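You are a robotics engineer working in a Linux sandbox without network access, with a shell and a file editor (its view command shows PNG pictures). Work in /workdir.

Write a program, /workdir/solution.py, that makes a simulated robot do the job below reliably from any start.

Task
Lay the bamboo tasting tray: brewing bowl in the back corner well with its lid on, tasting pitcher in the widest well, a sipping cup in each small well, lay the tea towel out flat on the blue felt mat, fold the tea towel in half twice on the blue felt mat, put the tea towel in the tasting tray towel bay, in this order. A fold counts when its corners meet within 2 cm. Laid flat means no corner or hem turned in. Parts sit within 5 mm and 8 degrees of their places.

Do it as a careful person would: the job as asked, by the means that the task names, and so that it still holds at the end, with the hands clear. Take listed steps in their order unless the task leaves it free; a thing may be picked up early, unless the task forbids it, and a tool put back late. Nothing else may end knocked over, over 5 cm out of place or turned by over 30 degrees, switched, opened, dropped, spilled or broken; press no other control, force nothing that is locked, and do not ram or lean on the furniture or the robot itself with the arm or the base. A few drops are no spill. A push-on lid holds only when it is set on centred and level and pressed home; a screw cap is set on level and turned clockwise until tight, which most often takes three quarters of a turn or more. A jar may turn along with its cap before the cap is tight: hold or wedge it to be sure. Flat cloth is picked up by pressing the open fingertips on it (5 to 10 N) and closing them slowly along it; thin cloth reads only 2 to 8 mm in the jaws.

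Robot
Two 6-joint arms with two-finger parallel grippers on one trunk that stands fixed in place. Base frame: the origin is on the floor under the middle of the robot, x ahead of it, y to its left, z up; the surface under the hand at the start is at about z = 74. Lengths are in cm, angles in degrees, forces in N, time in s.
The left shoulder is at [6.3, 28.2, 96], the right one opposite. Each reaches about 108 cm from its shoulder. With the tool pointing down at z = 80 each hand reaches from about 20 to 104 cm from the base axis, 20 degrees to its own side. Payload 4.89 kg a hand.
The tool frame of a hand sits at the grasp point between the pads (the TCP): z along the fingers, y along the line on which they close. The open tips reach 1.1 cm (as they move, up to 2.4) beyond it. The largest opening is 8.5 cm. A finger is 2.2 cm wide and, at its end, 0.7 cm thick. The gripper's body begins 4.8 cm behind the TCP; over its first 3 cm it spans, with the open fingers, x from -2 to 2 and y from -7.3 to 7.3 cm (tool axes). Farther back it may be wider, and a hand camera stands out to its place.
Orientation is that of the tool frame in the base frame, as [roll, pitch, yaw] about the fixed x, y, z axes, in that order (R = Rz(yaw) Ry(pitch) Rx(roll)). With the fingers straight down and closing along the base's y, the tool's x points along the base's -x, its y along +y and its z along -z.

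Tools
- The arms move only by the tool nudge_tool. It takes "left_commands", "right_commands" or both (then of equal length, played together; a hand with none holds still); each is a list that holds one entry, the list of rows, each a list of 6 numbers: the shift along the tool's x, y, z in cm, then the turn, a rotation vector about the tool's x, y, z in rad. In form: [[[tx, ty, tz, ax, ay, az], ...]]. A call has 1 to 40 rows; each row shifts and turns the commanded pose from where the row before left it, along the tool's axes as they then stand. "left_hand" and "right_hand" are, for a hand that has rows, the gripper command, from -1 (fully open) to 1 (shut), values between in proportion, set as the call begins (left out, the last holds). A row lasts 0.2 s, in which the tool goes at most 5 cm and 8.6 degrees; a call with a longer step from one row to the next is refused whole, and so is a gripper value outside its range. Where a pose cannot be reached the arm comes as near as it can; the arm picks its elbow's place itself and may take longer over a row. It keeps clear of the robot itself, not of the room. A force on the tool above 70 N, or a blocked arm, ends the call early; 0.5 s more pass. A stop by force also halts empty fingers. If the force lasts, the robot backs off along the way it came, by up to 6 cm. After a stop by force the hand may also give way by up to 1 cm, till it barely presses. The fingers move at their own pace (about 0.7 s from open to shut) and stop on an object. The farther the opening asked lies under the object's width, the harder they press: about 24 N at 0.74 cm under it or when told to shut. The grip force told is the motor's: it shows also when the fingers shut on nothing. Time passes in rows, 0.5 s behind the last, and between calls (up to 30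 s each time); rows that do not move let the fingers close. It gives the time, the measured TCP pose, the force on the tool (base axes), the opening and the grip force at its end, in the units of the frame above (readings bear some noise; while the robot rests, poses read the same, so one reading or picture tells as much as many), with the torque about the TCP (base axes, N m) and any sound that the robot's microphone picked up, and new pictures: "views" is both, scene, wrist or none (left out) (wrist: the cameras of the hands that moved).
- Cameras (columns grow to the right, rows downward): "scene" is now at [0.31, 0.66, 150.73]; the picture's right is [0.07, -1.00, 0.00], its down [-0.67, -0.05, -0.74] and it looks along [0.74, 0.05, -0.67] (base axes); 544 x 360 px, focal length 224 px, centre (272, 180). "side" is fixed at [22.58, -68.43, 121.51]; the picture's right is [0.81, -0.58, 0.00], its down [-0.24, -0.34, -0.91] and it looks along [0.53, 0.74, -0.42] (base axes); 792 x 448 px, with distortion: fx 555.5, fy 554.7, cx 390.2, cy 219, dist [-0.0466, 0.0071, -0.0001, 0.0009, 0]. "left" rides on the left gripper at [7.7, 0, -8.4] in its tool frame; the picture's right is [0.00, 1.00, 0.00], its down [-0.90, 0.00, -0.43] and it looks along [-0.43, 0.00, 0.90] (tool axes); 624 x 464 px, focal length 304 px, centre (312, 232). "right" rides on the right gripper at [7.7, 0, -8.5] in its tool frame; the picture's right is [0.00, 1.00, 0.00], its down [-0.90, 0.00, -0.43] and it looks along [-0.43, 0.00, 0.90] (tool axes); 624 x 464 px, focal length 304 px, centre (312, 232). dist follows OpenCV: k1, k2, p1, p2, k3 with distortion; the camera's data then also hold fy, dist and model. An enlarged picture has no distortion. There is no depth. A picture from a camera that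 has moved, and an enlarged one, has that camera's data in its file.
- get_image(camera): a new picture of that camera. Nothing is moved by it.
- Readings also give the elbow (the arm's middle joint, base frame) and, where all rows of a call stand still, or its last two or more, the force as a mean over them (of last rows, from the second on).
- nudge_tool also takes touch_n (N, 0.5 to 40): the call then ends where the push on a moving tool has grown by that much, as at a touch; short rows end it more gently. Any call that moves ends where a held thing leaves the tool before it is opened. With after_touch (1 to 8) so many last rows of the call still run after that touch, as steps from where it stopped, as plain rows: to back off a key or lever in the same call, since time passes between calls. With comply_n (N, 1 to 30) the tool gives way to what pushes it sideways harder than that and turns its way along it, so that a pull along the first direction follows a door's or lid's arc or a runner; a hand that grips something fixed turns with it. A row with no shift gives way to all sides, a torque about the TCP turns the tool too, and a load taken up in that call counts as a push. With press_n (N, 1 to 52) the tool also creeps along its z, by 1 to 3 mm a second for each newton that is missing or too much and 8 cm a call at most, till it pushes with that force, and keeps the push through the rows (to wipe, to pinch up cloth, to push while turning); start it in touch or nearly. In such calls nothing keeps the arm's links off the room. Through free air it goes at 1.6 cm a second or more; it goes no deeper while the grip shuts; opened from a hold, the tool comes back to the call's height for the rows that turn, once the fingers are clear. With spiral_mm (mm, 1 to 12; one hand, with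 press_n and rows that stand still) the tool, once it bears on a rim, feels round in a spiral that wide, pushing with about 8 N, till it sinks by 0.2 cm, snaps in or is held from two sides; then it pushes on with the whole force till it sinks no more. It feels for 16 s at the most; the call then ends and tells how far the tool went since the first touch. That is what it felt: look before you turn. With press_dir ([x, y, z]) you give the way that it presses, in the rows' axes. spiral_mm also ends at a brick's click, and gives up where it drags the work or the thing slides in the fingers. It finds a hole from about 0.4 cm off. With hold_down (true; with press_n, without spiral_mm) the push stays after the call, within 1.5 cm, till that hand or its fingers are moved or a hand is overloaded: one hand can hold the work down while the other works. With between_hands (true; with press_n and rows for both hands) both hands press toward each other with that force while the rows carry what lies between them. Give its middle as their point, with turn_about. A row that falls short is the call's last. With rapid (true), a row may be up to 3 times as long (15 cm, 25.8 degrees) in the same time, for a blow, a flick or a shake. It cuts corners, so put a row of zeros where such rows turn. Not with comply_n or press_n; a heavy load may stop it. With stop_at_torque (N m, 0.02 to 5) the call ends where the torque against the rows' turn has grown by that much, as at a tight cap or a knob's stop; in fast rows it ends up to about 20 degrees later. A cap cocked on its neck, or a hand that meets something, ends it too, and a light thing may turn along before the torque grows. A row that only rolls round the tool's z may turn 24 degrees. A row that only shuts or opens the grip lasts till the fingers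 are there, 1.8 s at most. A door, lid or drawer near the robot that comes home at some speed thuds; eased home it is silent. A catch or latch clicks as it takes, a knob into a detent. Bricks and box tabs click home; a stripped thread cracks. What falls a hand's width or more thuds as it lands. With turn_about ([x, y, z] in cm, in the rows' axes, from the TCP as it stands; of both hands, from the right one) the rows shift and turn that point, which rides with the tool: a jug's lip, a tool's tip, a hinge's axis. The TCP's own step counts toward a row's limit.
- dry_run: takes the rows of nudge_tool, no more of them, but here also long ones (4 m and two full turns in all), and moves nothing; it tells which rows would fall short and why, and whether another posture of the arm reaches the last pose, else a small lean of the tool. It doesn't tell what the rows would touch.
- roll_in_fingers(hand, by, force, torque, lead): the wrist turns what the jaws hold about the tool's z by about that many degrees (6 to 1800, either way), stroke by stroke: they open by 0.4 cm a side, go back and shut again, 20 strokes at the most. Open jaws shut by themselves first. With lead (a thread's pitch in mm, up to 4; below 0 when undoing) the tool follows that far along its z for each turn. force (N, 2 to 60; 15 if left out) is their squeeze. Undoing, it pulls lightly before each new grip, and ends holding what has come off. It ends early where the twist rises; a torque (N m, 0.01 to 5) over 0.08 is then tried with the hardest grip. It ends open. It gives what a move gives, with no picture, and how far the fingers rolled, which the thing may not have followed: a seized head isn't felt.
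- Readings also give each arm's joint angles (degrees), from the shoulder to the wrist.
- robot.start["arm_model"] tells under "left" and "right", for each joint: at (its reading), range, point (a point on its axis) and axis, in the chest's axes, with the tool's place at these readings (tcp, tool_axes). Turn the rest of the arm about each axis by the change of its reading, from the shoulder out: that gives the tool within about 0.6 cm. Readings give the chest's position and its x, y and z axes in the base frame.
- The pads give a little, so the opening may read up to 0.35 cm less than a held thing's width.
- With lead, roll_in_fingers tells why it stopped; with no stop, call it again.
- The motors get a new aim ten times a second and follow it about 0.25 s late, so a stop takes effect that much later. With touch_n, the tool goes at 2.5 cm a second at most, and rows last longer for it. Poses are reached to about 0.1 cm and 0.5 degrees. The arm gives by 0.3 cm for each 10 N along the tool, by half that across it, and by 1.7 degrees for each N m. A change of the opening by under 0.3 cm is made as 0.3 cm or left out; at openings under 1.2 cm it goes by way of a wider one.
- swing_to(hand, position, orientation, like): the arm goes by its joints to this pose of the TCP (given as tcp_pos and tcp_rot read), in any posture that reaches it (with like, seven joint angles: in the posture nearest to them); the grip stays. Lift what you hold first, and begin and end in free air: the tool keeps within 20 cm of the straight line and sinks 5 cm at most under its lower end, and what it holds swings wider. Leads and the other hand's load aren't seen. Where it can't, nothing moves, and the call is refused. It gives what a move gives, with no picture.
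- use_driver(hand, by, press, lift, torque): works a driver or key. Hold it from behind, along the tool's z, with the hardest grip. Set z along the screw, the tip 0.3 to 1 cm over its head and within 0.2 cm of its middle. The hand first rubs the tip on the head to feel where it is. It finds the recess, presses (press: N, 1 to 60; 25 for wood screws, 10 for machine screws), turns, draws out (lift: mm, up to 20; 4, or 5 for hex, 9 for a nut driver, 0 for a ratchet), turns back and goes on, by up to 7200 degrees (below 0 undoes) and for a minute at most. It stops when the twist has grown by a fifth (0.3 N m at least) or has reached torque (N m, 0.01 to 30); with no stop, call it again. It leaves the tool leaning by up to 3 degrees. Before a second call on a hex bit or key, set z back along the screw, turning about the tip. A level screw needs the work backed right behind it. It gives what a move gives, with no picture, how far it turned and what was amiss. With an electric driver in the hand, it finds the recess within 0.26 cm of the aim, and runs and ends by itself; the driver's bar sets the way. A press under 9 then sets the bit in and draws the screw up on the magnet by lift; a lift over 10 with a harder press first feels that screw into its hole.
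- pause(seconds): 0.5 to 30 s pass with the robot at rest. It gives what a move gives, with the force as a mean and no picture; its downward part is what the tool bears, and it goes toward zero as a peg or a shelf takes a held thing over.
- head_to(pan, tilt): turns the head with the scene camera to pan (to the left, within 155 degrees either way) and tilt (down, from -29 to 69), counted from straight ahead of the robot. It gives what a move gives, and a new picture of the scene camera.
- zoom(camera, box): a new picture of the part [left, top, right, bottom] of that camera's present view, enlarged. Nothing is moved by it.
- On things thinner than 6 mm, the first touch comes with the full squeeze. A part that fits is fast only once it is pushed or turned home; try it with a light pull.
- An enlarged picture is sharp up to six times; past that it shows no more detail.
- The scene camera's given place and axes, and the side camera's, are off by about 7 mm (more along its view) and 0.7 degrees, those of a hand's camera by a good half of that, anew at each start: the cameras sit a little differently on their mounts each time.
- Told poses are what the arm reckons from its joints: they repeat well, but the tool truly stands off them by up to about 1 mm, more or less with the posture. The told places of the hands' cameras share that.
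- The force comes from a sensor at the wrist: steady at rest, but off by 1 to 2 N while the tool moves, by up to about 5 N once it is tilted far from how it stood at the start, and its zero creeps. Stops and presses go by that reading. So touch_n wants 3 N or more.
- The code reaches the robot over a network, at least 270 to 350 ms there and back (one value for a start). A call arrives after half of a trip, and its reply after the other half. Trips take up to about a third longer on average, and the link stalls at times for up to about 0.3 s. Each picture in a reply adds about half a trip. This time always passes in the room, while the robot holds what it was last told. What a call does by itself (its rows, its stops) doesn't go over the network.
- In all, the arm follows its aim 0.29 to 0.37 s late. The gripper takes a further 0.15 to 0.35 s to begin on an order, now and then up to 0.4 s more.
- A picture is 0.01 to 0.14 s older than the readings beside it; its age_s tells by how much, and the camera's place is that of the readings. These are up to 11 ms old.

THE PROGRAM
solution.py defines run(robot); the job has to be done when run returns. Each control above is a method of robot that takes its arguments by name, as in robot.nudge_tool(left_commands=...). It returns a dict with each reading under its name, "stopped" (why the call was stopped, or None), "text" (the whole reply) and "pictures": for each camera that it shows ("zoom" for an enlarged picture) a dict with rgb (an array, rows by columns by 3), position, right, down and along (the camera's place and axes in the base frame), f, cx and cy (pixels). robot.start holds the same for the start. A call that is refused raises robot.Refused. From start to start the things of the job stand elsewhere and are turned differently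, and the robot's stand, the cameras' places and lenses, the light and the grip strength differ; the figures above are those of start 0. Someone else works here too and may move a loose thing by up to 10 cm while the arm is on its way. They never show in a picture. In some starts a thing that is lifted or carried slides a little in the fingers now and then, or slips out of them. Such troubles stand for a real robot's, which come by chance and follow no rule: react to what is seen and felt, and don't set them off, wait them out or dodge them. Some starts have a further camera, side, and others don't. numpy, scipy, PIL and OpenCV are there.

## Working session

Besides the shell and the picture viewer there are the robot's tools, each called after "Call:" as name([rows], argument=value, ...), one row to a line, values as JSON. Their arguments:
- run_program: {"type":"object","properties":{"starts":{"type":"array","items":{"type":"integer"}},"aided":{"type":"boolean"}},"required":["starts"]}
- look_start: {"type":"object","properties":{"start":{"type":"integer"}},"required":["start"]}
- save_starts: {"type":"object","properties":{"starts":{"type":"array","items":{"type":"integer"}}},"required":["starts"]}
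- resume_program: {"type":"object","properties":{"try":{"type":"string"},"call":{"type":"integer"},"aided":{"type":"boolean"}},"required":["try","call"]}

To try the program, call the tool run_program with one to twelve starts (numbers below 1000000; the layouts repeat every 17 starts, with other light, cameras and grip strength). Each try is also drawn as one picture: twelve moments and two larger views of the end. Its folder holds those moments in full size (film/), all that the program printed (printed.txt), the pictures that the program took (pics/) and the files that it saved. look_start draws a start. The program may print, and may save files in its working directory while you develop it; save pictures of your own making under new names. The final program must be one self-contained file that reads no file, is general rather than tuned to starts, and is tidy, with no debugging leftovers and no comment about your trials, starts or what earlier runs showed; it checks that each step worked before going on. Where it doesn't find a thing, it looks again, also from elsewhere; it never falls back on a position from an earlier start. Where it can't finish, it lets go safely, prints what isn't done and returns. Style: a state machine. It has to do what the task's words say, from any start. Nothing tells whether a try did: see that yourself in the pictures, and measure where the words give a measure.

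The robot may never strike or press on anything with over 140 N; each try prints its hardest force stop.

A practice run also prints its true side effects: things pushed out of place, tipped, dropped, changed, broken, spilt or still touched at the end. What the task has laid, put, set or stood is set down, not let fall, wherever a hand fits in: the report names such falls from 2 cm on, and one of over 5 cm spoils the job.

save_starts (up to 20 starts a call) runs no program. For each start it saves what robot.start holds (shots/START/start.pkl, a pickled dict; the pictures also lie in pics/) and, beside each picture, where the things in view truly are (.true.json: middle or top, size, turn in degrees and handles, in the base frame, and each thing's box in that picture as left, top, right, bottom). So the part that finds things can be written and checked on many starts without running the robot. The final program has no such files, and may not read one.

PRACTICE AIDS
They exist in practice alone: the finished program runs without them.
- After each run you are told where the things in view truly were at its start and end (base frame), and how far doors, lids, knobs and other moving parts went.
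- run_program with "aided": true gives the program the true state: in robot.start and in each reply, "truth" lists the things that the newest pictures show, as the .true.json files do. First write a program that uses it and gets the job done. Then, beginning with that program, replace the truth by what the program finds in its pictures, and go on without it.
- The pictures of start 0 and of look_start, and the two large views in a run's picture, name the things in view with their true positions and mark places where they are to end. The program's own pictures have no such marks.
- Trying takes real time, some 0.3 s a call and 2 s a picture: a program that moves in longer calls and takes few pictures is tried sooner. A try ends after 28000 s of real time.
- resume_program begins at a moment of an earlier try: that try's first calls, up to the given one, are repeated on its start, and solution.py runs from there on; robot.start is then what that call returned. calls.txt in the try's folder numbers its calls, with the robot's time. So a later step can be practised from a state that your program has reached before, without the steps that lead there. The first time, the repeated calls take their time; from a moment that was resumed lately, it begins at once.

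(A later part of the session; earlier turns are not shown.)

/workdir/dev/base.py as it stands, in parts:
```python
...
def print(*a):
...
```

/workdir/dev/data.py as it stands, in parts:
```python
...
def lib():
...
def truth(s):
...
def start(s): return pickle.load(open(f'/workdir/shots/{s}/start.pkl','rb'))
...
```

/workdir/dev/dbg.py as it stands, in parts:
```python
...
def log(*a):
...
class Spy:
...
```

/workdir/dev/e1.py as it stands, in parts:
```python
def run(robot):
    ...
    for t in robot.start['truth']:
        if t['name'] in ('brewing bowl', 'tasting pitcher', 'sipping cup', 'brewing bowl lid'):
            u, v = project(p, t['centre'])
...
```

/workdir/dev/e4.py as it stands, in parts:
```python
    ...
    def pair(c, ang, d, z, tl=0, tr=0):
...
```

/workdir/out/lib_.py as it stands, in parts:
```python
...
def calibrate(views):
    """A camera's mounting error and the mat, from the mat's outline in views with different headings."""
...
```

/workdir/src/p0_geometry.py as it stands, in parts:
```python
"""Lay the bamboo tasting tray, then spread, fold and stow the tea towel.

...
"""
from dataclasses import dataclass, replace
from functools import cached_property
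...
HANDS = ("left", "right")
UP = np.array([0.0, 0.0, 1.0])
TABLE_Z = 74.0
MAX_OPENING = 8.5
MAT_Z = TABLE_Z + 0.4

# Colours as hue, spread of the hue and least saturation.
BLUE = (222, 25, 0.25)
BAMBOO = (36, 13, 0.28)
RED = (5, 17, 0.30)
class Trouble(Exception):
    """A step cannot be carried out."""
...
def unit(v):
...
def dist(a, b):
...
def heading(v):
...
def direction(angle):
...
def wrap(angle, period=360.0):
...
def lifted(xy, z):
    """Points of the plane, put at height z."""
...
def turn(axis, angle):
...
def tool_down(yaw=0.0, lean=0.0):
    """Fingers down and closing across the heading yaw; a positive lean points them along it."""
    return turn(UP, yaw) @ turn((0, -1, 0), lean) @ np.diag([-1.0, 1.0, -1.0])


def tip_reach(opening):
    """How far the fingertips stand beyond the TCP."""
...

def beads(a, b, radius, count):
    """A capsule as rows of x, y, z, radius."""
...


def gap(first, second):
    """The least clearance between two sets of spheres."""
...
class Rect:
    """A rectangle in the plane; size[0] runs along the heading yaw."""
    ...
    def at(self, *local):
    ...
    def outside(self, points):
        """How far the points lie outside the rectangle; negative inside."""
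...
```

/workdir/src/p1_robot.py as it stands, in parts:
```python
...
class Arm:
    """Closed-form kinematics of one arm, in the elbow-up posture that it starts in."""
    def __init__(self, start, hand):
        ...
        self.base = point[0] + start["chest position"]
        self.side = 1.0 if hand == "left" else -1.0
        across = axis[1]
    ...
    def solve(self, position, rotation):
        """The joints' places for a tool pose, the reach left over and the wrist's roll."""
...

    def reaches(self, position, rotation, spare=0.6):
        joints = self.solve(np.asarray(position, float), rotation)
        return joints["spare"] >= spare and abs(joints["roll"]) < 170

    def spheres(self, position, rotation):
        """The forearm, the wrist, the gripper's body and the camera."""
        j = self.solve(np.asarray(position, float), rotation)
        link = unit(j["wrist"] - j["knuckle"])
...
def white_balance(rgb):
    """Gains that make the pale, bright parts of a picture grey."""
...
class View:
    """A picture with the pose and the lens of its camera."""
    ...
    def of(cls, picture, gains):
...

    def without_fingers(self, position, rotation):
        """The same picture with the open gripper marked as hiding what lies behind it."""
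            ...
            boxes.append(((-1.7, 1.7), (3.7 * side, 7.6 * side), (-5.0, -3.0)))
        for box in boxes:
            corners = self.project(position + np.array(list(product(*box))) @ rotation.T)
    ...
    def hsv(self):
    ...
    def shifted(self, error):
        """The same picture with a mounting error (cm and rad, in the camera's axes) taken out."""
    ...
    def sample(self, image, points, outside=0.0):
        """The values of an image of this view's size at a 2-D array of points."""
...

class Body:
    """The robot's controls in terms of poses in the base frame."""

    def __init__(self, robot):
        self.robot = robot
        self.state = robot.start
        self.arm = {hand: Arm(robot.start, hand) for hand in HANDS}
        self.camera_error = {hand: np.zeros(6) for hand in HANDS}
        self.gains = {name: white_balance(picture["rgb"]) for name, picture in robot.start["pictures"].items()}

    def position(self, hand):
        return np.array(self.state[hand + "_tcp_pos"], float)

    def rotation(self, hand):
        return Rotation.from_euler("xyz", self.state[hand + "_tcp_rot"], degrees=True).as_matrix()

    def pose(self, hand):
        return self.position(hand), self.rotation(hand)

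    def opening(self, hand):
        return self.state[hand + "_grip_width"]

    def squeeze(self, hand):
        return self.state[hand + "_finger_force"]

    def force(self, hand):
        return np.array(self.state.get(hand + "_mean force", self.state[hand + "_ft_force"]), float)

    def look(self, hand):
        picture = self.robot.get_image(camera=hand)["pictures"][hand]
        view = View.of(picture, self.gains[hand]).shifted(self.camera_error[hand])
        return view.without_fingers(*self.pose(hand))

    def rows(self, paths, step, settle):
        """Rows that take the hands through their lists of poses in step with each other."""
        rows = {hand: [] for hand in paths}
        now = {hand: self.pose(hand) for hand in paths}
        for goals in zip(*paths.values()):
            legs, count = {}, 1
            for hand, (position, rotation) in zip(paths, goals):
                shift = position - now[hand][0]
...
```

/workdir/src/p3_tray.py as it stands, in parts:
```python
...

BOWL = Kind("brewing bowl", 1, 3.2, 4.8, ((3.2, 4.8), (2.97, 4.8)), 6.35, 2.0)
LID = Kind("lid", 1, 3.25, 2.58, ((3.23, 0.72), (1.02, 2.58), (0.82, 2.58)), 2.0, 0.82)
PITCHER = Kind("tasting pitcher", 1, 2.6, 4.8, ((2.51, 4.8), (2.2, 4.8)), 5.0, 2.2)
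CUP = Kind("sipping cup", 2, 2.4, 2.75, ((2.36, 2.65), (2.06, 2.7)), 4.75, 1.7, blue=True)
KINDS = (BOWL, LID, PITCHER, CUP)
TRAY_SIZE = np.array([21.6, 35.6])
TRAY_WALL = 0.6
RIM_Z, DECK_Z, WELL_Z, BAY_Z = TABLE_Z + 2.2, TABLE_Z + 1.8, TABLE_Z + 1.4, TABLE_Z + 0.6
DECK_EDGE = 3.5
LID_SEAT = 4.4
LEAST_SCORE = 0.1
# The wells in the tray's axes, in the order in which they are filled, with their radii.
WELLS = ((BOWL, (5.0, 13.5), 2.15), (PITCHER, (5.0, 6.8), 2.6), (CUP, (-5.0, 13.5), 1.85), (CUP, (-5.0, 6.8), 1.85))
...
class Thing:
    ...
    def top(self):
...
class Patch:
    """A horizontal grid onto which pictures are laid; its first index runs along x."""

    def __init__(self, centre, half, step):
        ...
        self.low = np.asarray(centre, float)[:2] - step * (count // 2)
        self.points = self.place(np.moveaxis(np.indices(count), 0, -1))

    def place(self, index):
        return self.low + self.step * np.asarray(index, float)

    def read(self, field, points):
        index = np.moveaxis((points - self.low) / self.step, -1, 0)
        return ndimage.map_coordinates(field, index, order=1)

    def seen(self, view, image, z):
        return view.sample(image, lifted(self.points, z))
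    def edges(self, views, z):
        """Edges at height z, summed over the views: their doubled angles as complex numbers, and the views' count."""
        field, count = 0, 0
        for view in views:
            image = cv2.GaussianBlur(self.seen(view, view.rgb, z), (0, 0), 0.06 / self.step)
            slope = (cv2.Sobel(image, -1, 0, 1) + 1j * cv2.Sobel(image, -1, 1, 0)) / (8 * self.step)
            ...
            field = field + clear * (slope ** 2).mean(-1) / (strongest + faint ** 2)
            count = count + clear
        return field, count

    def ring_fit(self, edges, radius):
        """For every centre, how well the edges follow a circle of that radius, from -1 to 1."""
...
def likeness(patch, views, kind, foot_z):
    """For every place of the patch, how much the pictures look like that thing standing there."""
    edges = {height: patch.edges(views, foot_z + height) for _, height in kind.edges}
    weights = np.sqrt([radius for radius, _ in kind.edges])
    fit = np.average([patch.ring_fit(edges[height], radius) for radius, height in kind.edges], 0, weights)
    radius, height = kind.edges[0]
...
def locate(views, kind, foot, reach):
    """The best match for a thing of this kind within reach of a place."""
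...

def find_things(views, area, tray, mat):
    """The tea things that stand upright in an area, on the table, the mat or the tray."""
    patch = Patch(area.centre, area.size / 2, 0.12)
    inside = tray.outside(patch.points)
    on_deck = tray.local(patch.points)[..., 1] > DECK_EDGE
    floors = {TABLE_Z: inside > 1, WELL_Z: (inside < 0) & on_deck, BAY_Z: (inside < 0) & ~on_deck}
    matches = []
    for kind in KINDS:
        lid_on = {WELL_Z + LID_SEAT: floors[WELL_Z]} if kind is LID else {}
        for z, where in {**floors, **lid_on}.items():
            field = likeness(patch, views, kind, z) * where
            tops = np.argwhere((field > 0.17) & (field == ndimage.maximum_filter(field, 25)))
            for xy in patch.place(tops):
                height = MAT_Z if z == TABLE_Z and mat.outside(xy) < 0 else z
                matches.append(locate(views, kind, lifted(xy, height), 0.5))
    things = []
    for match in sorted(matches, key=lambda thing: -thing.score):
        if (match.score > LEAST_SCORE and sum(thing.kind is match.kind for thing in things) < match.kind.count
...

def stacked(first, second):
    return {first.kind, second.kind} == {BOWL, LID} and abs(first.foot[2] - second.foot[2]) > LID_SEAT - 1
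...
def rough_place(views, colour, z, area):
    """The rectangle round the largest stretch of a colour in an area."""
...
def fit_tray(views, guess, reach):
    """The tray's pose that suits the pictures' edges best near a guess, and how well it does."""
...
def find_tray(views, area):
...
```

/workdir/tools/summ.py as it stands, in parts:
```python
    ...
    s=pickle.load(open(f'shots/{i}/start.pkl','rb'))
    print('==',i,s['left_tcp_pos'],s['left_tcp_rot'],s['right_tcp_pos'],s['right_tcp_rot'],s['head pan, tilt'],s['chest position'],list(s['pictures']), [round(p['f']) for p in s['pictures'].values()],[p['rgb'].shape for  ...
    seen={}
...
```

```bash
cd /workdir && python3 - <<'E'
s=open('src/p0_geometry.py').read()
s=s.replace('''UP = np.array([0.0, 0.0, 1.0])
''','''SIDE = {"left": 1.0, "right": -1.0}
UP = np.array([0.0, 0.0, 1.0])
FINGERS_DOWN = np.diag([-1.0, 1.0, -1.0])
''')
s=s.replace('''@ np.diag([-1.0, 1.0, -1.0])


def tip''','''@ FINGERS_DOWN


def tip''')
s=s.replace('''MAT_Z = TABLE_Z + 0.4
''','''MAT_Z = TABLE_Z + 0.4
# The table top's extent about the middle of the mat, and how far the walls stand off it.
TABLE_FRONT, TABLE_BACK, TABLE_LEFT = -22.5, 32.5, 63.5
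WALL_GAP = 1.7
''')
s=s.replace('''def beads(''','''def gripper_points(position, rotation, opening):
    """Points on the outside of the fingers, the gripper's body and the camera."""
    tip, pad = tip_reach(opening), opening / 2
    profile = [(1.1, pad, tip), (1.1, pad + 0.7, tip), (1.1, pad + 0.9, tip - 1.5), (1.1, pad + 1.3, tip - 3),
               (1.6, pad + 2.8, tip - 4.5), (2.0, pad + 3.1, -4.8), (2.0, pad / 2, -4.8), (10.0, 2.2, -8.0)]
    local = [(x * across, y * side, z) for x, y, z in profile for across in (-1, 0, 1) for side in (-1, 1)
             if x < 5 or across > 0]
    return position + np.array(local) @ rotation.T


def beads(''')
open('src/p0_geometry.py','w').write(s)

s=open('src/p1_robot.py').read()
s=s.replace('self.side = 1.0 if hand == "left" else -1.0','self.side = SIDE[hand]')
s=s.replace('''    def reaches(self, position, rotation, spare=0.6):
        joints = self.solve(np.asarray(position, float), rotation)
        return joints["spare"] >= spare and abs(joints["roll"]) < 170
''','''    def reaches(self, position, rotation, spare=0.5):
        joints = self.solve(position, rotation)
        return joints["spare"] >= spare and abs(joints["roll"]) < 168

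    def blendable(self, position, rotation):
        """A pose as place, yaw and lean, so that blends of two never wind the wrist past its stop."""
        *_, z, w = Rotation.from_matrix(rotation @ FINGERS_DOWN).as_quat()
        ahead = heading(position - self.base) + 10 * self.side
        yaw = ahead + wrap(np.degrees(2 * np.arctan2(z, w)) - ahead)
        lean = Rotation.from_matrix(turn(UP, -yaw) @ rotation @ FINGERS_DOWN).as_rotvec()
        return np.r_[position, np.radians(yaw), lean[:2]]

    @staticmethod
    def unblended(numbers):
        spin = Rotation.from_rotvec(numbers[3] * UP) * Rotation.from_rotvec([*numbers[4:], 0.0])
        return numbers[:3], spin.as_matrix() @ FINGERS_DOWN
''')
s=s.replace('j = self.solve(np.asarray(position, float), rotation)','j = self.solve(position, rotation)')
a=s.index('    def without_fingers'); b=s.index('        for box in boxes:')
s=s[:a]+'''    def without_fingers(self, position, rotation, opening=MAX_OPENING):
        """The same picture with the gripper marked as hiding what lies behind it."""
        clear = self.clear.copy()
        tip, pad = tip_reach(opening), opening / 2
        boxes = [((-2.0, 2.0), (-7.6, 7.6), (-6.5, -4.7))]
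        for side in (-1, 1):
            boxes.append(((-1.35, 1.35), (side * (pad - 0.2), side * (pad + 1.0)), (-3.5, tip + 0.25)))
            boxes.append(((-1.7, 1.7), (side * (pad - 0.5), side * (pad + 3.3)), (-5.0, tip - 4.1)))
'''+s[b:]
a=s.index('class Body:')
s=s[:a]+'''class Body:
    """The robot's controls in terms of poses in the base frame. A path is a list of (position, rotation)."""

    def __init__(self, robot):
        self.robot = robot
        self.state = robot.start
        self.arm = {hand: Arm(robot.start, hand) for hand in HANDS}
        self.camera_error = {hand: np.zeros(6) for hand in HANDS}
        self.gains = {name: white_balance(picture["rgb"]) for name, picture in robot.start["pictures"].items()}
        self.walls = np.full(2, np.inf)

    def position(self, hand):
        return np.array(self.state[hand + "_tcp_pos"], float)

    def rotation(self, hand):
        return Rotation.from_euler("xyz", self.state[hand + "_tcp_rot"], degrees=True).as_matrix()

    def pose(self, hand):
        return self.position(hand), self.rotation(hand)

    def opening(self, hand):
        return self.state[hand + "_grip_width"]

    def squeeze(self, hand):
        return self.state[hand + "_finger_force"]

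    def force(self, hand):
        return np.array(self.state.get(hand + "_mean force", self.state[hand + "_ft_force"]), float)

    def look(self, hand):
        picture = self.robot.get_image(camera=hand)["pictures"][hand]
        view = View.of(picture, self.gains[hand]).shifted(self.camera_error[hand])
        return view.without_fingers(*self.pose(hand), self.opening(hand))

    def room(self, poses):
        """The least clearance of the arms from the walls and from each other; negative if out of reach."""
        if not all(self.arm[hand].reaches(*pose) for hand, pose in poses.items()):
            return -9.0
        balls = {hand: self.arm[hand].spheres(*poses.get(hand, self.pose(hand))) for hand in HANDS}
        return min(gap(*balls.values()), *((self.walls - balls[hand][:, :2] - balls[hand][:, 3:]).min()
                                           for hand in poses))

    def steps(self, paths, step=4.5, start=None):
        """The poses, row by row, that take the hands along their paths in step with each other."""
        now = {hand: self.arm[hand].blendable(*(start[hand] if start else self.pose(hand))) for hand in paths}
        steps = []
        for goals in zip(*paths.values()):
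            ends = {hand: self.arm[hand].blendable(*goal) for hand, goal in zip(paths, goals)}
            legs = [ends[hand] - now[hand] for hand in paths]
            count = max(max(np.linalg.norm(leg[:3]) / step, (abs(leg[3]) + np.linalg.norm(leg[4:])) / 0.148)
                        for leg in legs)
            for share in np.linspace(0, 1, int(count) + 2)[1:]:
                steps.append({hand: Arm.unblended(now[hand] + share * leg) for hand, leg in zip(paths, legs)})
            now = ends
        return steps

    def is_free(self, paths, start=None):
        return all(self.room(poses) > 0.3 for poses in self.steps(paths, start=start))

    def move(self, paths, step=4.5, opening=None, settle=0, **options):
        """Follow the paths; gives the reason if the hands did not get to their ends."""
        rows = {hand: [] for hand in paths}
        last = {hand: self.pose(hand) for hand in paths}
        for poses in self.steps(paths, step):
            for hand, (position, rotation) in poses.items():
                before, axes = last[hand]
                rows[hand].append([*((position - before) @ axes).tolist(),
                                   *Rotation.from_matrix(axes.T @ rotation).as_rotvec().tolist()])
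            last = poses
        rows = {hand: part + [[0.0] * 6] * settle for hand, part in rows.items()}
        for first in range(0, len(next(iter(rows.values()))), 40):
            call = {hand + "_commands": [part[first:first + 40]] for hand, part in rows.items()}
            if opening is not None and first == 0:
                call.update({hand + "_hand": float(1 - 2 * opening / MAX_OPENING) for hand in rows})
            self.state = self.robot.nudge_tool(**call, **options)
            if self.state["stopped"]:
                return self.state["stopped"]
        if "press_n" not in options and any(
                dist(self.position(hand), position) > 1.0 or np.trace(self.rotation(hand).T @ rotation) < 2.99
                for hand, (position, rotation) in last.items()):
            return "the arm fell short"
        return None

    def go(self, paths, **options):
        """A move through free air, which has to be possible and to arrive."""
        if not self.is_free(paths):
            raise Trouble("no free way for the arm")
        reason = self.move(paths, **options)
        if reason:
            raise Trouble(reason)

    def travel(self, hand, pose, **options):
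        """Go to a pose above the table, by way of open space where the straight way is not free."""
        here = self.pose(hand)
        hub = np.array([68.0, 24.0 * SIDE[hand], max(here[0][2], pose[0][2], TABLE_Z + 20)])
        ways = [[pose], [(hub, here[1]), (hub, pose[1]), pose], [(hub, tool_down()), pose]]
        self.go({hand: next((way for way in ways if self.is_free({hand: way})), ways[0])}, **options)

    def hold(self, hands, rows=1, **options):
        """Rows that stand still, for working the fingers or pressing."""
        return self.move({hand: [] for hand in hands}, settle=rows, **options)

    def shift(self, hands, by, **options):
        return self.move({hand: [(self.position(hand) + by, self.rotation(hand))] for hand in hands}, **options)


'''
open('src/p1_robot.py','w').write(s)

s=open('src/p3_tray.py').read()
a=s.index('def find_things'); b=s.index('    things = []\n')
s=s[:a]+'''def find_things(views, area, tray, mat):
    """The tea things that stand upright in an area, on the table, the mat or the tray."""
    table = Patch(area.centre, area.size / 2, 0.12)
    deck, bay = (Patch(tray.at(0, middle), 13.0, 0.12) for middle in (10.5, -6.8))
    floors = [(table, TABLE_Z, tray.outside(table.points) > 1, KINDS),
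              (deck, WELL_Z, tray.outside(deck.points) < 0, KINDS),
              (deck, WELL_Z + LID_SEAT, tray.outside(deck.points) < 0, [LID]),
              (bay, BAY_Z, bay_of(tray).outside(bay.points) < 0, KINDS)]
    matches = []
    for patch, z, where, kinds in floors:
        for kind in kinds:
            field = likeness(patch, views, kind, z) * where
            for xy in patch.place(np.argwhere((field > 0.2) & (field == ndimage.maximum_filter(field, 25)))):
                matches.append(locate(views, kind, lifted(xy, MAT_Z if mat.outside(xy) < 0 else z), 0.5))
'''+s[b:]
s=s.replace('''def stacked(''','''def spout_heading(views, pitcher):
    """The heading in which the bright rim bulges outward."""
    angles = np.arange(0.0, 360.0, 2.0)
    points = lifted(pitcher.foot[:2] + np.multiply.outer([2.25, 2.62, 2.95], direction(angles).T), pitcher.top)
    bulge = sum((view.sample(view.rgb, points).mean(-1).T @ (-0.7, 1, -0.3)) * view.sample(view.clear, points).min(0)
                for view in views)
    return angles[np.argmax(ndimage.gaussian_filter1d(bulge, 3, mode="wrap"))]


def bay_of(tray):
    near = TRAY_WALL - TRAY_SIZE[1] / 2
    return Rect(tray.at(0, (near + DECK_EDGE) / 2), tray.yaw,
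                np.array([TRAY_SIZE[0] - 2 * TRAY_WALL, DECK_EDGE - near]))


def tray_clearance(tray, points):
    beside = np.maximum(tray.outside(points), -bay_of(tray).outside(points))
    return float(np.maximum(beside, points[:, 2] - RIM_Z + 0.6).min())


def stacked(''')
s=s.replace('''        self.points = self.place(np.moveaxis(np.indices(count), 0, -1))
''','''        self.points = self.place(np.moveaxis(np.indices(count), 0, -1))
        self.known_edges = {}
''')
s=s.replace('''    def read(self, field, points):
        index = np.moveaxis((points - self.low) / self.step, -1, 0)
        return ndimage.map_coordinates(field, index, order=1)

''','')
s=s.replace('''        field, count = 0, 0
        for view in views:
            image''','''        if z in self.known_edges:
            return self.known_edges[z]
        field, count = 0, 0
        for view in views:
            image''')
s=s.replace('''            count = count + clear
        return field, count''','''            count = count + clear
        self.known_edges[z] = field, count
        return field, count''')
s=s.replace('''    edges = {height: patch.edges(views, foot_z + height) for _, height in kind.edges}
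''','')
s=s.replace('''[patch.ring_fit(edges[height], radius) for radius, height in kind.edges], 0, weights)''','''[patch.ring_fit(patch.edges(views, foot_z + height), radius)
                      for radius, height in kind.edges], 0, weights)''')
s=s.replace('LEAST_SCORE = 0.1','LEAST_SCORE = 0.29')
open('src/p3_tray.py','w').write(s)
E
cat > src/p4_serve.py <<'E'
# ---------------------------------------------------------------- taking and setting down tea things

@dataclass
class Grip:
    """How the tool stands to a thing's foot: its yaw, and its lean about the closing line."""
    kind: Kind
    yaw: float
    lean: float

    @property
    def opening(self):
        return min(self.kind.grip_width + 1.8, MAX_OPENING)

    def pose(self, foot):
        """The lowest corner of the pads goes down by the thing's bite below its top."""
        rotation = tool_down(self.yaw, self.lean)
        sine, cosine = np.sin(np.radians(self.lean)), np.cos(np.radians(self.lean))
        aside = 0.7 * sine
        depth = (self.kind.bite - (1.1 - abs(aside)) * abs(sine)) / cosine
        return foot + self.kind.height * UP + rotation @ (-aside, 0, depth - tip_reach(self.kind.grip_width)), rotation


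def raised(pose, by):
    return pose[0] + by * UP, pose[1]


class Table:
    """What is known of the things on the table, and the planning of grips among them."""

    def __init__(self, body, mat):
        self.body, self.mat = body, mat
        self.tray = None
        self.things = []

    def clearance(self, points, but):
        return min([tray_clearance(self.tray, points), points[:, 2].min() - TABLE_Z + 0.5]
                   + [thing.clearance(points) for thing in self.things if not any(thing is other for other in but)])

    def grip_cost(self, grip, foot, but):
        """Infinite where the arm cannot come down on the place; else lower the more room it has."""
        pose = grip.pose(foot)
        arm_room = min(self.body.room({"left": raised(pose, by)}) for by in (0.0, HOVER))
        if arm_room < 0.8:
            return np.inf
        finger_room = min(self.clearance(gripper_points(*pose, opening), but)
                          for opening in (grip.opening, grip.kind.grip_width))
        if finger_room < 0.15:
            return np.inf
        return 60 * max(1.0 - finger_room, 0) + 10 * max(2.5 - arm_room, 0) + 0.02 * abs(grip.yaw + 60)

    def best_release(self, grip, goal, but, turn_by):
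        """The cost and the grip for setting a held thing down, turned by the wanted angle if it can be."""
        wanted = grip.yaw + (turn_by or 0.0)
        options = [replace(grip, yaw=wrap(wanted + more)) for more in range(0, 360, 15)]
        return min(((self.grip_cost(option, goal, but)
                     + abs(wrap(option.yaw - wanted)) * (0.02 if turn_by is None else 2.0), option)
                    for option in options), key=lambda pair: pair[0])

    def plan_grip(self, thing, goal, but, turn_by):
        """The grip that suits both the thing's place and its goal best, with as little lean as may be."""
        best, least = None, np.inf
        for lean in sorted(range(-45, 46, 5), key=abs):
            lean_cost = abs(lean) * (1.0 if thing.kind is LID else 0.4)
            if lean_cost > least:
                break
            grips = [Grip(thing.kind, yaw, lean) for yaw in range(-180, 180, 15)]
            for cost, grip in sorted(((self.grip_cost(grip, thing.foot, [thing]) + lean_cost, grip)
                                      for grip in grips), key=lambda pair: pair[0])[:1 if turn_by is None else 8]:
                if cost < least:
                    cost += self.best_release(grip, goal, but, turn_by)[0]
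                    best, least = (grip, cost) if cost < least else (best, least)
        if best is None:
            raise Trouble(f"no way to take the {thing.kind.name}")
        return best

    def carry_path(self, grip, foot, release, goal, but):
        """The lowest way from foot to above goal on which thing and hand pass everything."""
        aside = np.cross(UP, unit(lifted(goal - foot, 0.0)))
        outline = lifted(grip.kind.radius * direction(np.arange(0, 360, 30)).T, 0.0)
        middle = replace(grip, yaw=np.mean([np.degrees(self.body.arm["left"].blendable(*end)[3])
                                            for end in (grip.pose(foot), release.pose(goal))]))
        offset = grip.pose(np.zeros(3))
        for z, detour in product(max(RIM_Z, goal[2], foot[2]) + np.arange(1.5, 11), (0, -7, 7, -14, 14)):
            path = [grip.pose(lifted(foot, z)), middle.pose(lifted((foot + goal) / 2 + detour * aside, z)),
                    release.pose(lifted(goal, z))]
            poses = [step["left"] for step in self.body.steps({"left": path[1:]}, 1.5, {"left": path[0]})]
            points = np.vstack([np.vstack([gripper_points(position, rotation, grip.kind.grip_width),
                                           position - rotation @ offset[1].T @ offset[0] + outline])
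                                for position, rotation in poses])
            beside = min(self.clearance(gripper_points(*pose, grip.kind.grip_width), but) for pose in path[::2])
            ends = min(self.clearance(lifted(end, z) + outline, but) for end in (foot, goal))
            if (self.clearance(points, but) > min(1.2, beside - 0.1, ends - 0.1, ) and
                    self.body.is_free({"left": path[1:]}, {"left": path[0]})):
                return path
        raise Trouble(f"no way to carry the {grip.kind.name}")


E
sed -i 's/ends - 0.1, )/ends - 0.1)/; s/^LEAST_SCORE = 0.29/LEAST_SCORE = 0.29\nHOVER = 10.0/' src/p4_serve.py src/p3_tray.py
cat > src/p8_job.py <<'E'
# ---------------------------------------------------------------- the job

class Job:
    """A state machine: each state is a method that does one step, checks it and gives the next state."""

    def __init__(self, robot):
        self.robot = robot
        self.body = Body(robot)
        self.mat = self.table = None
        self.visits = Counter()
        self.to_do = ["lay the tea things in the tray", "lay the towel out flat", "fold the towel twice",
                      "put the towel in the bay"]
        self.fallback = self.find_mat
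        self.bowl_offset = np.zeros(2)
        self.thing = self.grip = self.turn_by = self.well = None

    def run(self):
        state = self.find_mat
        while state is not None:
            self.visits[state.__name__] += 1
            if self.visits[state.__name__] > MOST_VISITS.get(state.__name__, 12):
                break
            try:
                state = state()
            except (Trouble, self.robot.Refused) as trouble:
                print(f"{state.__name__}: {trouble}")
                self.let_go()
                state = self.fallback
        self.let_go()
        print("Not done: " + "; ".join(self.to_do) if self.to_do else "Done.")

    def let_go(self):
        """Set down whatever the hands hold, open them and lift them clear."""
        body = self.body
        for hand in HANDS:
            if body.squeeze(hand) > 2 and body.opening(hand) > 1.2:
                body.shift([hand], (TABLE_Z + 2 - body.position(hand)[2]) * UP, step=0.3, touch_n=4)
                body.hold([hand], opening=min(body.opening(hand) + 1.8, MAX_OPENING))
            if body.position(hand)[2] < TABLE_Z + 14:
                body.shift([hand], (TABLE_Z + 15 - body.position(hand)[2]) * UP)
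            if body.opening(hand) < MAX_OPENING - 0.3:
                body.hold([hand], opening=MAX_OPENING)

    def park(self, hand):
        place = self.mat.centre + (-17, 34 * SIDE[hand])
        self.body.travel(hand, (lifted(place, TABLE_Z + 28), tool_down()), opening=MAX_OPENING)

    # ---- finding the work place

    def find_mat(self):
        """Find the mat with the head's camera, turning the head if it isn't in the picture."""
        pan = (0, 30, -30)[(self.visits["find_mat"] - 1) % 3]
        view = View.of(self.robot.head_to(pan=pan, tilt=45)["pictures"]["scene"], self.body.gains["scene"])
        view = replace(view, clear=(view.hsv[..., 0] > 211).astype(np.float32) + (view.hsv[..., 0] < 190))
        self.mat = rough_place([view], BLUE, MAT_Z, Rect(np.array([82.0, 0.0]), 0.0, np.array([70.0, 150.0])))
        if self.mat is None:
            return self.find_mat
        return self.calibrate_cameras

    def calibrate_cameras(self):
        """Each hand looks at the mat from several sides, which shows how its camera is really mounted."""
        body = self.body
        for hand, other in (("right", "left"), ("left", "right")):
            self.park(other)
            body.camera_error[hand], views = np.zeros(6), []
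            for x, y, z, yaw, lean in ((-4, 3, 29, 80, 0), (-11, 8, 26, 0, 0), (0, 0, 14, 0, 0),
                                       (-1, 3, 16, -90, -15), (-4, 3, 29, -90, 0)):
                place = lifted(self.mat.centre + (x, y * SIDE[hand]), TABLE_Z + z)
                body.travel(hand, (place, tool_down(yaw * SIDE[hand], lean)), opening=MAX_OPENING, settle=1)
                views.append(body.look(hand))
            result = calibrate(views)
            if result is None:
                raise Trouble("the mat's outline is not clear")
            body.camera_error[hand], self.mat = result
        body.walls = self.mat.centre + (TABLE_BACK, TABLE_LEFT) + WALL_GAP
        self.table = Table(body, self.mat)
        self.fallback = self.inspect_tray
        return self.inspect_tray

    # ---- the tea things

    def survey(self):
        """Look over the table's left part, and from further places if something is missing."""
        body, table, views = self.body, self.table, []
        area = Rect(self.mat.centre + (5, 25), 0.0, np.array([58.0, 80.0]))
        for places in (((-1, 8), (5, 24), (9, 41), (-5, 41)), ((-8, 22), (-8, -6), (2, 0), (10, 32))):
            for place in sorted(places, key=lambda place: place[1], reverse=body.position("left")[1] > 22):
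                body.travel("left", (lifted(self.mat.centre + place, TABLE_Z + 23), tool_down(-90, -25)), settle=1)
                views.append(body.look("left"))
            table.tray = find_tray(views, area)
            if table.tray is None:
                continue
            table.things = find_things(views, area, table.tray, self.mat)
            lid = self.seated(LID, lifted(table.tray.at(*WELLS[0][1]), WELL_Z + LID_SEAT), 1.5)
            if lid is not None:
                table.things = [thing for thing in table.things if thing.kind is not BOWL]
                table.things.append(Thing(BOWL, lifted(table.tray.at(*WELLS[0][1] + self.bowl_offset), WELL_Z)))
            if len(table.things) + (self.grip is not None) >= sum(kind.count for kind in KINDS):
                break
        if table.tray is None:
            raise Trouble("the tray is not to be seen")
        return views

    def seated(self, kind, goal, within=0.35):
        return next((thing for thing in self.table.things if thing.kind is kind
                     and dist(thing.foot[:2], goal[:2]) < within and abs(thing.foot[2] - goal[2]) < 0.5), None)

    def goal(self, kind, well):
        if kind is LID:
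            return lifted(self.table.tray.at(*well + self.bowl_offset), WELL_Z + LID_SEAT)
        return lifted(self.table.tray.at(*well), WELL_Z)

    def inspect_tray(self):
        """See which things sit in their places, and choose the next one."""
        self.grip = None
        views, table, done = self.survey(), self.table, []
        for kind, well, _ in (WELLS[0], (LID, *WELLS[0][1:]), *WELLS[1:]):
            goal = self.goal(kind, well)
            thing = self.seated(kind, goal)
            if thing is None:
                break
            done.append(thing)
            if kind is BOWL:
                self.bowl_offset = table.tray.local(thing.foot) - well
        else:
            self.to_do.pop(0)
            return self.after_tray()
        spare = [thing for thing in table.things if thing.kind is kind and not any(thing is d for d in done)]
        if not spare:
            raise Trouble(f"the {kind.name} is not to be seen")
        self.thing, self.well = min(spare, key=lambda thing: dist(thing.foot, goal)), well
        self.turn_by = wrap(table.tray.yaw - spout_heading(views, self.thing)) if kind is PITCHER else None
        return self.take_thing

    def ignored(self):
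        """The things that the held one may come close to."""
        return [self.thing] + [thing for thing in self.table.things if thing.kind is BOWL and self.thing.kind is LID
                               and thing.foot[2] > TABLE_Z + 1]

    def take_thing(self):
        """Come down on the thing, looking again on the way, and grip it."""
        body, table, thing = self.body, self.table, self.thing
        kind = thing.kind
        grip = table.plan_grip(thing, self.goal(kind, self.well), self.ignored(), self.turn_by)
        body.travel("left", raised(grip.pose(thing.foot), HOVER), opening=MAX_OPENING, settle=1)
        for height in (kind.bite + 1.5, 0.0):
            view = body.look("left")
            seen = locate([view], kind, thing.foot, 1.0)
            if seen.score < LEAST_SCORE or dist(seen.foot, thing.foot) > 0.7 or self.neighbour_moved(view):
                self.let_go()
                return self.inspect_tray
            thing.foot = seen.foot
            if height:
                body.go({"left": [raised(grip.pose(thing.foot), height)]}, step=2.5, opening=grip.opening, settle=1)
        if body.move({"left": [grip.pose(thing.foot)]}, step=0.3, touch_n=5):
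            if body.position("left")[2] > grip.pose(thing.foot)[0][2] + 0.4:
                raise Trouble(f"the fingers met something beside the {kind.name}")
            body.shift(["left"], 0.12 * UP)
        body.hold(["left"], opening=max(kind.grip_width - 1.2, 0.0))
        if abs(body.opening("left") - kind.grip_width) > 0.55 or body.squeeze("left") < 5:
            body.hold(["left"], opening=grip.opening)
            raise Trouble(f"the {kind.name} is not in the fingers")
        self.grip = grip
        return self.seat_thing

    def neighbour_moved(self, view):
        """Whether a thing that this picture should show is gone from its place."""
        for thing in self.table.things:
            rim = lifted(thing.foot[:2] + thing.kind.radius * direction(np.arange(0, 360, 30)).T, thing.top)
            if (thing is not self.thing and thing.foot[2] < TABLE_Z + 1 and dist(thing.foot, self.thing.foot) < 18
                    and view.sample(view.clear, rim[None]).min() > 0.9
                    and locate([view], thing.kind, thing.foot, 0.8).score < 0.7 * LEAST_SCORE):
                return True
        return False

    def held_foot(self, view, expected):
        """Where the held thing's foot really is, should it have slid in the fingers."""
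        matches = [locate([view], self.thing.kind, expected - drop * UP, 1.2) for drop in np.arange(-0.3, 1.6, 0.1)]
        best = max(matches, key=lambda match: match.score)
        return best.foot if best.score > LEAST_SCORE and dist(best.foot, expected) > 0.2 else expected

    def seat_thing(self):
        """Carry the thing low to its place, check both in a picture, and lower it till it touches."""
        body, table, grip = self.body, self.table, self.grip
        kind, goal = grip.kind, self.goal(grip.kind, self.well)
        foot = body.position("left") - grip.pose(np.zeros(3))[0]
        cost, release = table.best_release(grip, goal, self.ignored(), self.turn_by)
        if cost == np.inf:
            raise Trouble(f"no room to set the {kind.name} down")
        path = table.carry_path(grip, foot, release, goal, self.ignored())
        body.go({"left": path[:1]}, step=1.2)
        body.go({"left": path[1:]}, step=2.5, settle=2)
        if body.opening("left") < kind.grip_width - 0.8:
            raise Trouble(f"the {kind.name} has left the fingers")
        view = body.look("left")
        foot = self.held_foot(view, body.position("left") - release.pose(np.zeros(3))[0])
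        tray, score = fit_tray([view], table.tray, 0.45)
        self.trace(view, foot, tray, score, release)
        shift = goal - foot
        if shift[2] < -0.9:
            body.go({"left": [(body.position("left") + shift + 0.8 * UP, release.pose(goal)[1])]}, step=1.0, settle=1)
        touched = body.shift(["left"], -1.4 * UP, step=0.1, touch_n=3.5)
        self.trace2(touched, release.pose(goal)[0])
        body.hold(["left"], opening=release.opening)
        body.shift(["left"], (HOVER - 2) * UP, step=2.0)
        body.hold(["left"], opening=MAX_OPENING)
        return self.inspect_tray


MOST_VISITS = {"find_mat": 6, "calibrate_cameras": 3, "inspect_tray": 20, "take_thing": 16, "seat_thing": 14}


def run(robot):
    Job(robot).run()
E
sed -i 's/^from dataclasses/from collections import Counter\nfrom dataclasses/' src/p0_geometry.py
cat > dev/e8.py <<'E'
def _trace(self, view, foot, tray, score, release):
    b=self.body; exp=b.position('left')-release.pose(np.zeros(3))[0]
    ms=[locate([view], self.thing.kind, exp - d * UP, 1.2) for d in np.arange(-0.3, 1.6, 0.1)]; m=max(ms,key=lambda m:m.score)
    log('HELD',self.thing.kind.name,self.grip.yaw,self.grip.lean,'->',release.yaw,'turn',self.turn_by,'inhand',m.foot-exp,round(m.score,2),'tray',tray.at(*self.well)-self.table.tray.at(*self.well),round(score,2))
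def _trace2(self, touched, p): log('SEAT',touched,self.body.position('left')-p)
Job.trace=_trace; Job.trace2=_trace2; Job.after_tray=lambda self: None
_sv=Job.survey
def survey(self):
    t=time.process_time(); v=_sv(self); log('SURVEY',round(time.process_time()-t,1),self.table.tray.centre,round(self.table.tray.yaw,1),[(q.kind.name[-4:],q.foot,self.table.tray.local(q.foot) if q.foot[2]>75 else '',round(q.score,2)) for q in self.table.things]); return v
Job.survey=survey
def run(robot):
    j=Job(Spy(robot)); j.run(); log('CAL',j.body.camera_error,j.mat)
E
cat > tools/exp.sh <<'E'
#!/bin/bash
# exp.sh file... : all src, plus helpers and the experiment
cd /workdir; cat src/p*.py dev/dbg.py "$@" > solution.py; python3 -m py_compile solution.py && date
E
cat > /tmp/b.py <<'E'
import sys,time,json; sys.path.insert(0,'/workdir/dev')
from data import *
L=lib(); np.set_printoptions(precision=2,suppress=True,linewidth=200)
K={'brewing bowl':L.BOWL,'brewing bowl lid':L.LID,'tasting pitcher':L.PITCHER,'sipping cup':L.CUP}
class R: pass
for s in range(17):
    r=R(); r.start=start(s); j=L.Job(r); b=j.body; T=truth(s)
    v=L.View.of(r.start['pictures']['scene'],b.gains['scene']); v=L.replace(v, clear=(v.hsv[..., 0] > 211).astype(np.float32) + (v.hsv[..., 0] < 190))
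    m=L.rough_place([v],L.BLUE,74.4,L.Rect(np.array([82.,0]),0,np.array([70.,150])))
    j.mat=L.Rect(np.array([81,-5.5]),0,np.array([36,35.])); b.walls=j.mat.centre+(L.TABLE_BACK,L.TABLE_LEFT)+L.WALL_GAP
    b.state=dict(b.state); b.state['right_tcp_pos']=[64,-39.5,102]
    tb=j.table=L.Table(b,j.mat); tt=[t for t in T if 'bamboo tast' in t['name']][0]; tb.tray=L.Rect(np.array(tt['centre'][:2]),tt['yaw']+90,L.TRAY_SIZE)
    tb.things=[L.Thing(K[t['name']],L.lifted(np.array(t['centre']),74.)) for t in T if t['name'] in K]
    print(s,'mat',m.centre,m.size,len(tb.things)); t0=time.time()
    for kind,well,_ in (L.WELLS[0],(L.LID,*L.WELLS[0][1:]),*L.WELLS[1:]):
        goal=j.goal(kind,well); c=[t for t in tb.things if t.kind is kind and t.foot[2]<75]
        if not c: continue
        j.thing=th=min(c,key=lambda t:L.dist(t.foot,goal)); tb_=3. if kind is L.PITCHER else None
        try:
            g=tb.plan_grip(th,goal,j.ignored(),tb_); c,rel=tb.best_release(g,goal,j.ignored(),tb_); p=tb.carry_path(g,th.foot,rel,goal,j.ignored())
            print('   ',kind.name[-7:],th.foot[:2],g.yaw,g.lean,rel.yaw,'cost %.0f %.0f'%(tb.grip_cost(g,th.foot,[th]),c),'carry z %.1f'%(p[0][0][2]-g.pose(np.zeros(3))[0][2]),p[1][0][:2], '%.1fs'%(time.time()-t0))
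        except L.Trouble as e: print('   ',e)
        th.foot=goal
E
python3 /tmp/b.py
```

```text
0 mat [80.6 -5.8] [36.4 34.8] 5
    ng bowl [91.9 48.8] -90 -25 -90.0 cost 1 1 carry z 77.7 [85.42 46.55] 0.4s
    lid [96.8 34.3] -105 -10 -90.0 cost 1 2 carry z 81.3 [87.84 38.83] 0.6s
    pitcher [90.9 25.2] -60 0 -57.0 cost 0 0 carry z 77.7 [84.86 31.11] 0.7s
    ing cup [91.5 16.2] -105 -15 -120.0 cost 1 10 carry z 77.7 [74.8  25.64] 1.5s
    ing cup [104.1  18.1] -165 -30 -120.0 cost 2 11 carry z 77.7 [83.14 21.5 ] 1.9s
1 mat [81.  -4.8] [35.6 34.4] 5
    ng bowl [93.8 48.5] -90 -30 -90.0 cost 1 1 carry z 77.7 [85.02 49.82] 0.4s
    lid [96.  35.7] -105 -25 -90.0 cost 1 4 carry z 81.3 [86.06 42.55] 0.9s
    pitcher [94.2 27.5] -105 -15 -102.0 cost 1 1 carry z 77.7 [85.5  35.78] 2.4s
    ing cup [89.  16.7] -90 -25 -105.0 cost 1 11 carry z 77.7 [71.87 29.25] 3.3s
    ing cup [104.8  15.4] -15 30 60.0 cost 1 13 carry z 77.7 [85.79 29.22] 3.7s
2 mat [79.6 -6.8] [34.4 33.6] 5
    ng bowl [93.2 45.3] -75 -20 -75.0 cost 0 0 carry z 77.7 [85.56 46.14] 0.3s
    lid [96.8 35.9] -105 -20 -90.0 cost 1 1 carry z 81.3 [87.37 40.81] 0.7s
    pitcher [94.6 27.7] -90 -5 -87.0 cost 1 1 carry z 77.7 [86.56 33.83] 1.2s
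    ing cup [90.8 19.5] -90 -15 -105.0 cost 1 11 carry z 77.7 [74.14 28.11] 2.1s
    ing cup [101.   17.4] -30 20 60.0 cost 1 13 carry z 77.7 [80.89 22.46] 2.6s
3 mat [79.8 -5.4] [34.8 34. ] 5
    ng bowl [94.2 49.5] -90 -30 -90.0 cost 1 1 carry z 77.7 [86.69 49.76] 0.3s
    lid [95.3 38. ] -90 -25 -90.0 cost 1 1 carry z 81.3 [87.24 43.14] 0.8s
    pitcher [92.6 27.2] -75 -10 -72.0 cost 0 0 carry z 77.7 [85.51 35.04] 1.7s
    ing cup [91.  15.9] -105 -30 -105.0 cost 1 10 carry z 77.7 [68.29 25.66] 2.5s
    ing cup [103.6   7.7] -30 35 45.0 cost 1 13 carry z 77.7 [81.09 20.81] 2.8s
4 mat [80.8 -6. ] [36.  35.2] 5
    ng bowl [101.4  36.8] -135 -25 -90.0 cost 2 2 carry z 78.7 [88.88 43.26] 0.3s
    lid [91.4 40. ] -75 -25 -75.0 cost 0 0 carry z 81.3 [83.9  44.09] 0.8s
    pitcher [87.8 26.3] -75 -10 -72.0 cost 0 0 carry z 77.7 [82.05 34.5 ] 1.7s
    ing cup [96.4 24.9] -120 -25 -105.0 cost 1 10 carry z 77.7 [72.59 25.89] 2.5s
    ing cup [91.  16.3] -90 -10 -90.0 cost 1 10 carry z 77.7 [78.68 29.24] 3.2s
5 mat [81.4 -5.6] [35.6 34.4] 5
    ng bowl [97.3 47.7] -105 -30 -90.0 cost 1 1 carry z 77.7 [88.31 48.97] 0.3s
    lid [97.5 35.9] -105 -25 -90.0 cost 1 1 carry z 81.3 [88.3 42.2] 0.8s
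    pitcher [94. 28.] -90 -10 -87.0 cost 1 1 carry z 77.7 [86.38 35.54] 1.7s
    ing cup [91.6 17.1] -105 -30 -105.0 cost 1 10 carry z 77.7 [68.83 25.84] 2.6s
    ing cup [100.4  19. ] -15 15 45.0 cost 1 12 carry z 77.7 [80.32 25.74] 3.1s
6 mat [80.  -6.8] [35.2 34.4] 5
    ng bowl [97.  44.5] -105 -25 -90.0 cost 1 1 carry z 77.7 [87.56 46.4 ] 0.4s
    lid [95.8 35.2] -105 -20 -90.0 cost 1 1 carry z 81.3 [86.87 41.06] 0.8s
    pitcher [93.6 26.7] -75 -5 -72.0 cost 0 0 carry z 77.7 [85.74 33.92] 1.2s
    ing cup [89.1 18.6] -90 -25 -105.0 cost 1 10 carry z 77.7 [72.89 29.17] 2.2s
    ing cup [103.5  18.4] -30 25 60.0 cost 1 13 carry z 77.7 [81.95 23.9 ] 2.6s
7 mat [81.6 -4.8] [36.8 35.2] 5
    ng bowl [92.3 44. ] -75 -25 -90.0 cost 0 1 carry z 77.7 [85.37 46.83] 0.4s
    lid [94.  35.7] -90 -25 -90.0 cost 1 1 carry z 81.3 [86.26 41.87] 1.0s
    pitcher [91.5 27.5] -75 -10 -72.0 cost 0 0 carry z 77.7 [85.1  35.05] 1.9s
    ing cup [90.3 15.4] -105 -25 -105.0 cost 1 10 carry z 77.7 [73.56 28.24] 2.8s
    ing cup [104.9  16.1] -30 30 60.0 cost 1 13 carry z 77.7 [82.77 23.38] 3.1s
8 mat [86.4 -3. ] [44.8 38.8] 5
    ng bowl [96.  47.1] -90 -25 -90.0 cost 1 1 carry z 77.7 [87.5 46.6] 0.3s
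    lid [92.5 35.7] -75 -15 -75.0 cost 0 0 carry z 81.3 [85.82 40.32] 0.6s
    pitcher [91.9 27.1] -60 0 -57.0 cost 0 0 carry z 77.7 [85.45 32.95] 0.7s
    ing cup [91.3 14.8] -105 -20 -105.0 cost 1 10 carry z 77.7 [74.49 26.05] 1.6s
    ing cup [100.4  12.9] -30 20 60.0 cost 1 13 carry z 77.7 [84.72 25.85] 2.1s
9 mat [82.2 -3.4] [36.4 40.4] 5
    ng bowl [97.5 47.7] -105 -25 -90.0 cost 1 1 carry z 77.7 [88.47 47.84] 0.3s
    lid [91.2 39.7] -60 -20 -75.0 cost 0 1 carry z 81.3 [85.43 43.17] 0.7s
    pitcher [94.3 27.3] -90 -5 -87.0 cost 1 1 carry z 77.7 [86.89 34.06] 1.3s
    ing cup [91.3 14.4] -105 -20 -105.0 cost 1 10 carry z 77.7 [74.52 26.93] 2.1s
    ing cup [101.4  19.7] -165 -20 -120.0 cost 2 11 carry z 77.7 [81.63 24.25] 2.6s
10 mat [80.2 -5.8] [35.6 34.8] 5
    ng bowl [94.5 45.7] -90 -20 -90.0 cost 1 1 carry z 77.7 [86.36 45.65] 0.3s
    lid [96.7 35.4] -105 -15 -90.0 cost 1 1 carry z 81.3 [87.43 39.98] 0.5s
    pitcher [90.5 24.4] -75 0 -72.0 cost 0 0 carry z 77.7 [84.13 31.42] 0.7s
    ing cup [89.6 16.9] -90 -20 -120.0 cost 1 11 carry z 77.7 [67.67 23.06] 1.6s
    ing cup [99.  15.8] -30 15 45.0 cost 1 13 carry z 77.7 [79.23 21.86] 2.2s
11 mat [80.4 -5.4] [35.2 34. ] 5
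    ng bowl [98.4 43.9] -105 -30 -90.0 cost 1 1 carry z 77.7 [88.33 47.4 ] 0.4s
    lid [90.5 35.5] -75 -25 -90.0 cost 0 2 carry z 81.3 [84.4  42.33] 1.0s
    pitcher [94.1 27.2] -90 -10 -87.0 cost 1 2 carry z 77.7 [86.19 35.46] 2.1s
    ing cup [90.1 15.4] -105 -30 -105.0 cost 1 10 carry z 77.7 [73.22 28.98] 3.0s
    ing cup [102.1   9.8] -45 30 60.0 cost 0 13 carry z 77.7 [85.21 26.56] 3.4s
12 mat [85.6 -5.6] [44.  34.4] 5
    ng bowl [97.6 45.5] -105 -20 -90.0 cost 1 1 carry z 77.7 [88.68 44.8 ] 0.2s
    lid [95.9 34.7] -105 -10 -90.0 cost 1 1 carry z 81.3 [87.78 38.98] 0.5s
    pitcher [90.8 27. ] -75 0 -72.0 cost 0 0 carry z 77.7 [85.07 31.96] 0.6s
    ing cup [90.7 15.9] -90 -15 -120.0 cost 1 11 carry z 77.7 [74.59 25.87] 1.4s
    ing cup [101.3   6. ] -30 30 60.0 cost 1 13 carry z 77.7 [85.35 21.73] 1.8s
13 mat [82.  -3.2] [36.8 40. ] 5
    ng bowl [92.6 45.8] -75 -20 -75.0 cost 0 0 carry z 77.7 [85.09 46.23] 0.3s
    lid [94.6 36. ] -90 -15 -90.0 cost 1 4 carry z 81.3 [86.15 40.81] 0.7s
    pitcher [90.8 25.4] -60 -5 -57.0 cost 0 0 carry z 77.7 [84.51 32.51] 1.1s
    ing cup [91. 14.] -105 -15 -105.0 cost 1 10 carry z 77.7 [73.76 25.51] 1.8s
    ing cup [99.7 19.5] -165 -15 -120.0 cost 2 11 carry z 77.7 [80.39 23.11] 2.4s
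14 mat [81.8 -5.6] [35.6 34.4] 5
    ng bowl [93.6 48.6] -75 -30 -75.0 cost 0 0 carry z 77.7 [85.64 49.51] 0.4s
    lid [96.1 37.6] -105 -25 -90.0 cost 1 1 carry z 81.3 [86.92 43.15] 0.9s
    pitcher [94.4 27. ] -90 -10 -87.0 cost 1 1 carry z 77.7 [86.01 35.13] 1.8s
    ing cup [88.9 19.9] -90 -30 -105.0 cost 1 10 carry z 77.7 [72.65 31.  ] 2.7s
    ing cup [101.8  10.7] -30 25 60.0 cost 1 13 carry z 77.7 [84.73 27.04] 3.2s
15 mat [81.4 -5.2] [34.8 33.6] 5
    ng bowl [91.9 49.5] -75 -30 -75.0 cost 0 0 carry z 77.7 [85.84 47.61] 0.4s
    lid [91.9 38.4] -60 -15 -75.0 cost 0 1 carry z 81.3 [86.04 41.44] 0.7s
    pitcher [90.9 27.7] -75 0 -72.0 cost 0 0 carry z 77.7 [85.32 33.01] 0.9s
    ing cup [90.9 19.9] -90 -20 -120.0 cost 1 11 carry z 77.7 [75.03 28.21] 1.8s
    ing cup [102.3  14.4] -30 25 60.0 cost 1 13 carry z 77.7 [81.85 20.93] 2.2s
16 mat [81.58 -2.48] [36.23 39.7 ] 5
    ng bowl [94.3 45.8] -75 -20 -75.0 cost 0 0 carry z 77.7 [85.87 44.89] 0.3s
    lid [95.5 36. ] -90 -10 -90.0 cost 1 1 carry z 81.3 [86.53 39.58] 0.5s
    pitcher [90.1 26.1] -75 0 -72.0 cost 0 0 carry z 77.7 [83.72 31.46] 0.7s
    ing cup [90.1 14. ] -105 -15 -120.0 cost 1 10 carry z 77.7 [73.26 24.74] 1.5s
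    ing cup [102.8  13.1] -45 30 60.0 cost 0 13 carry z 77.7 [81.16 19.35] 1.9s
```

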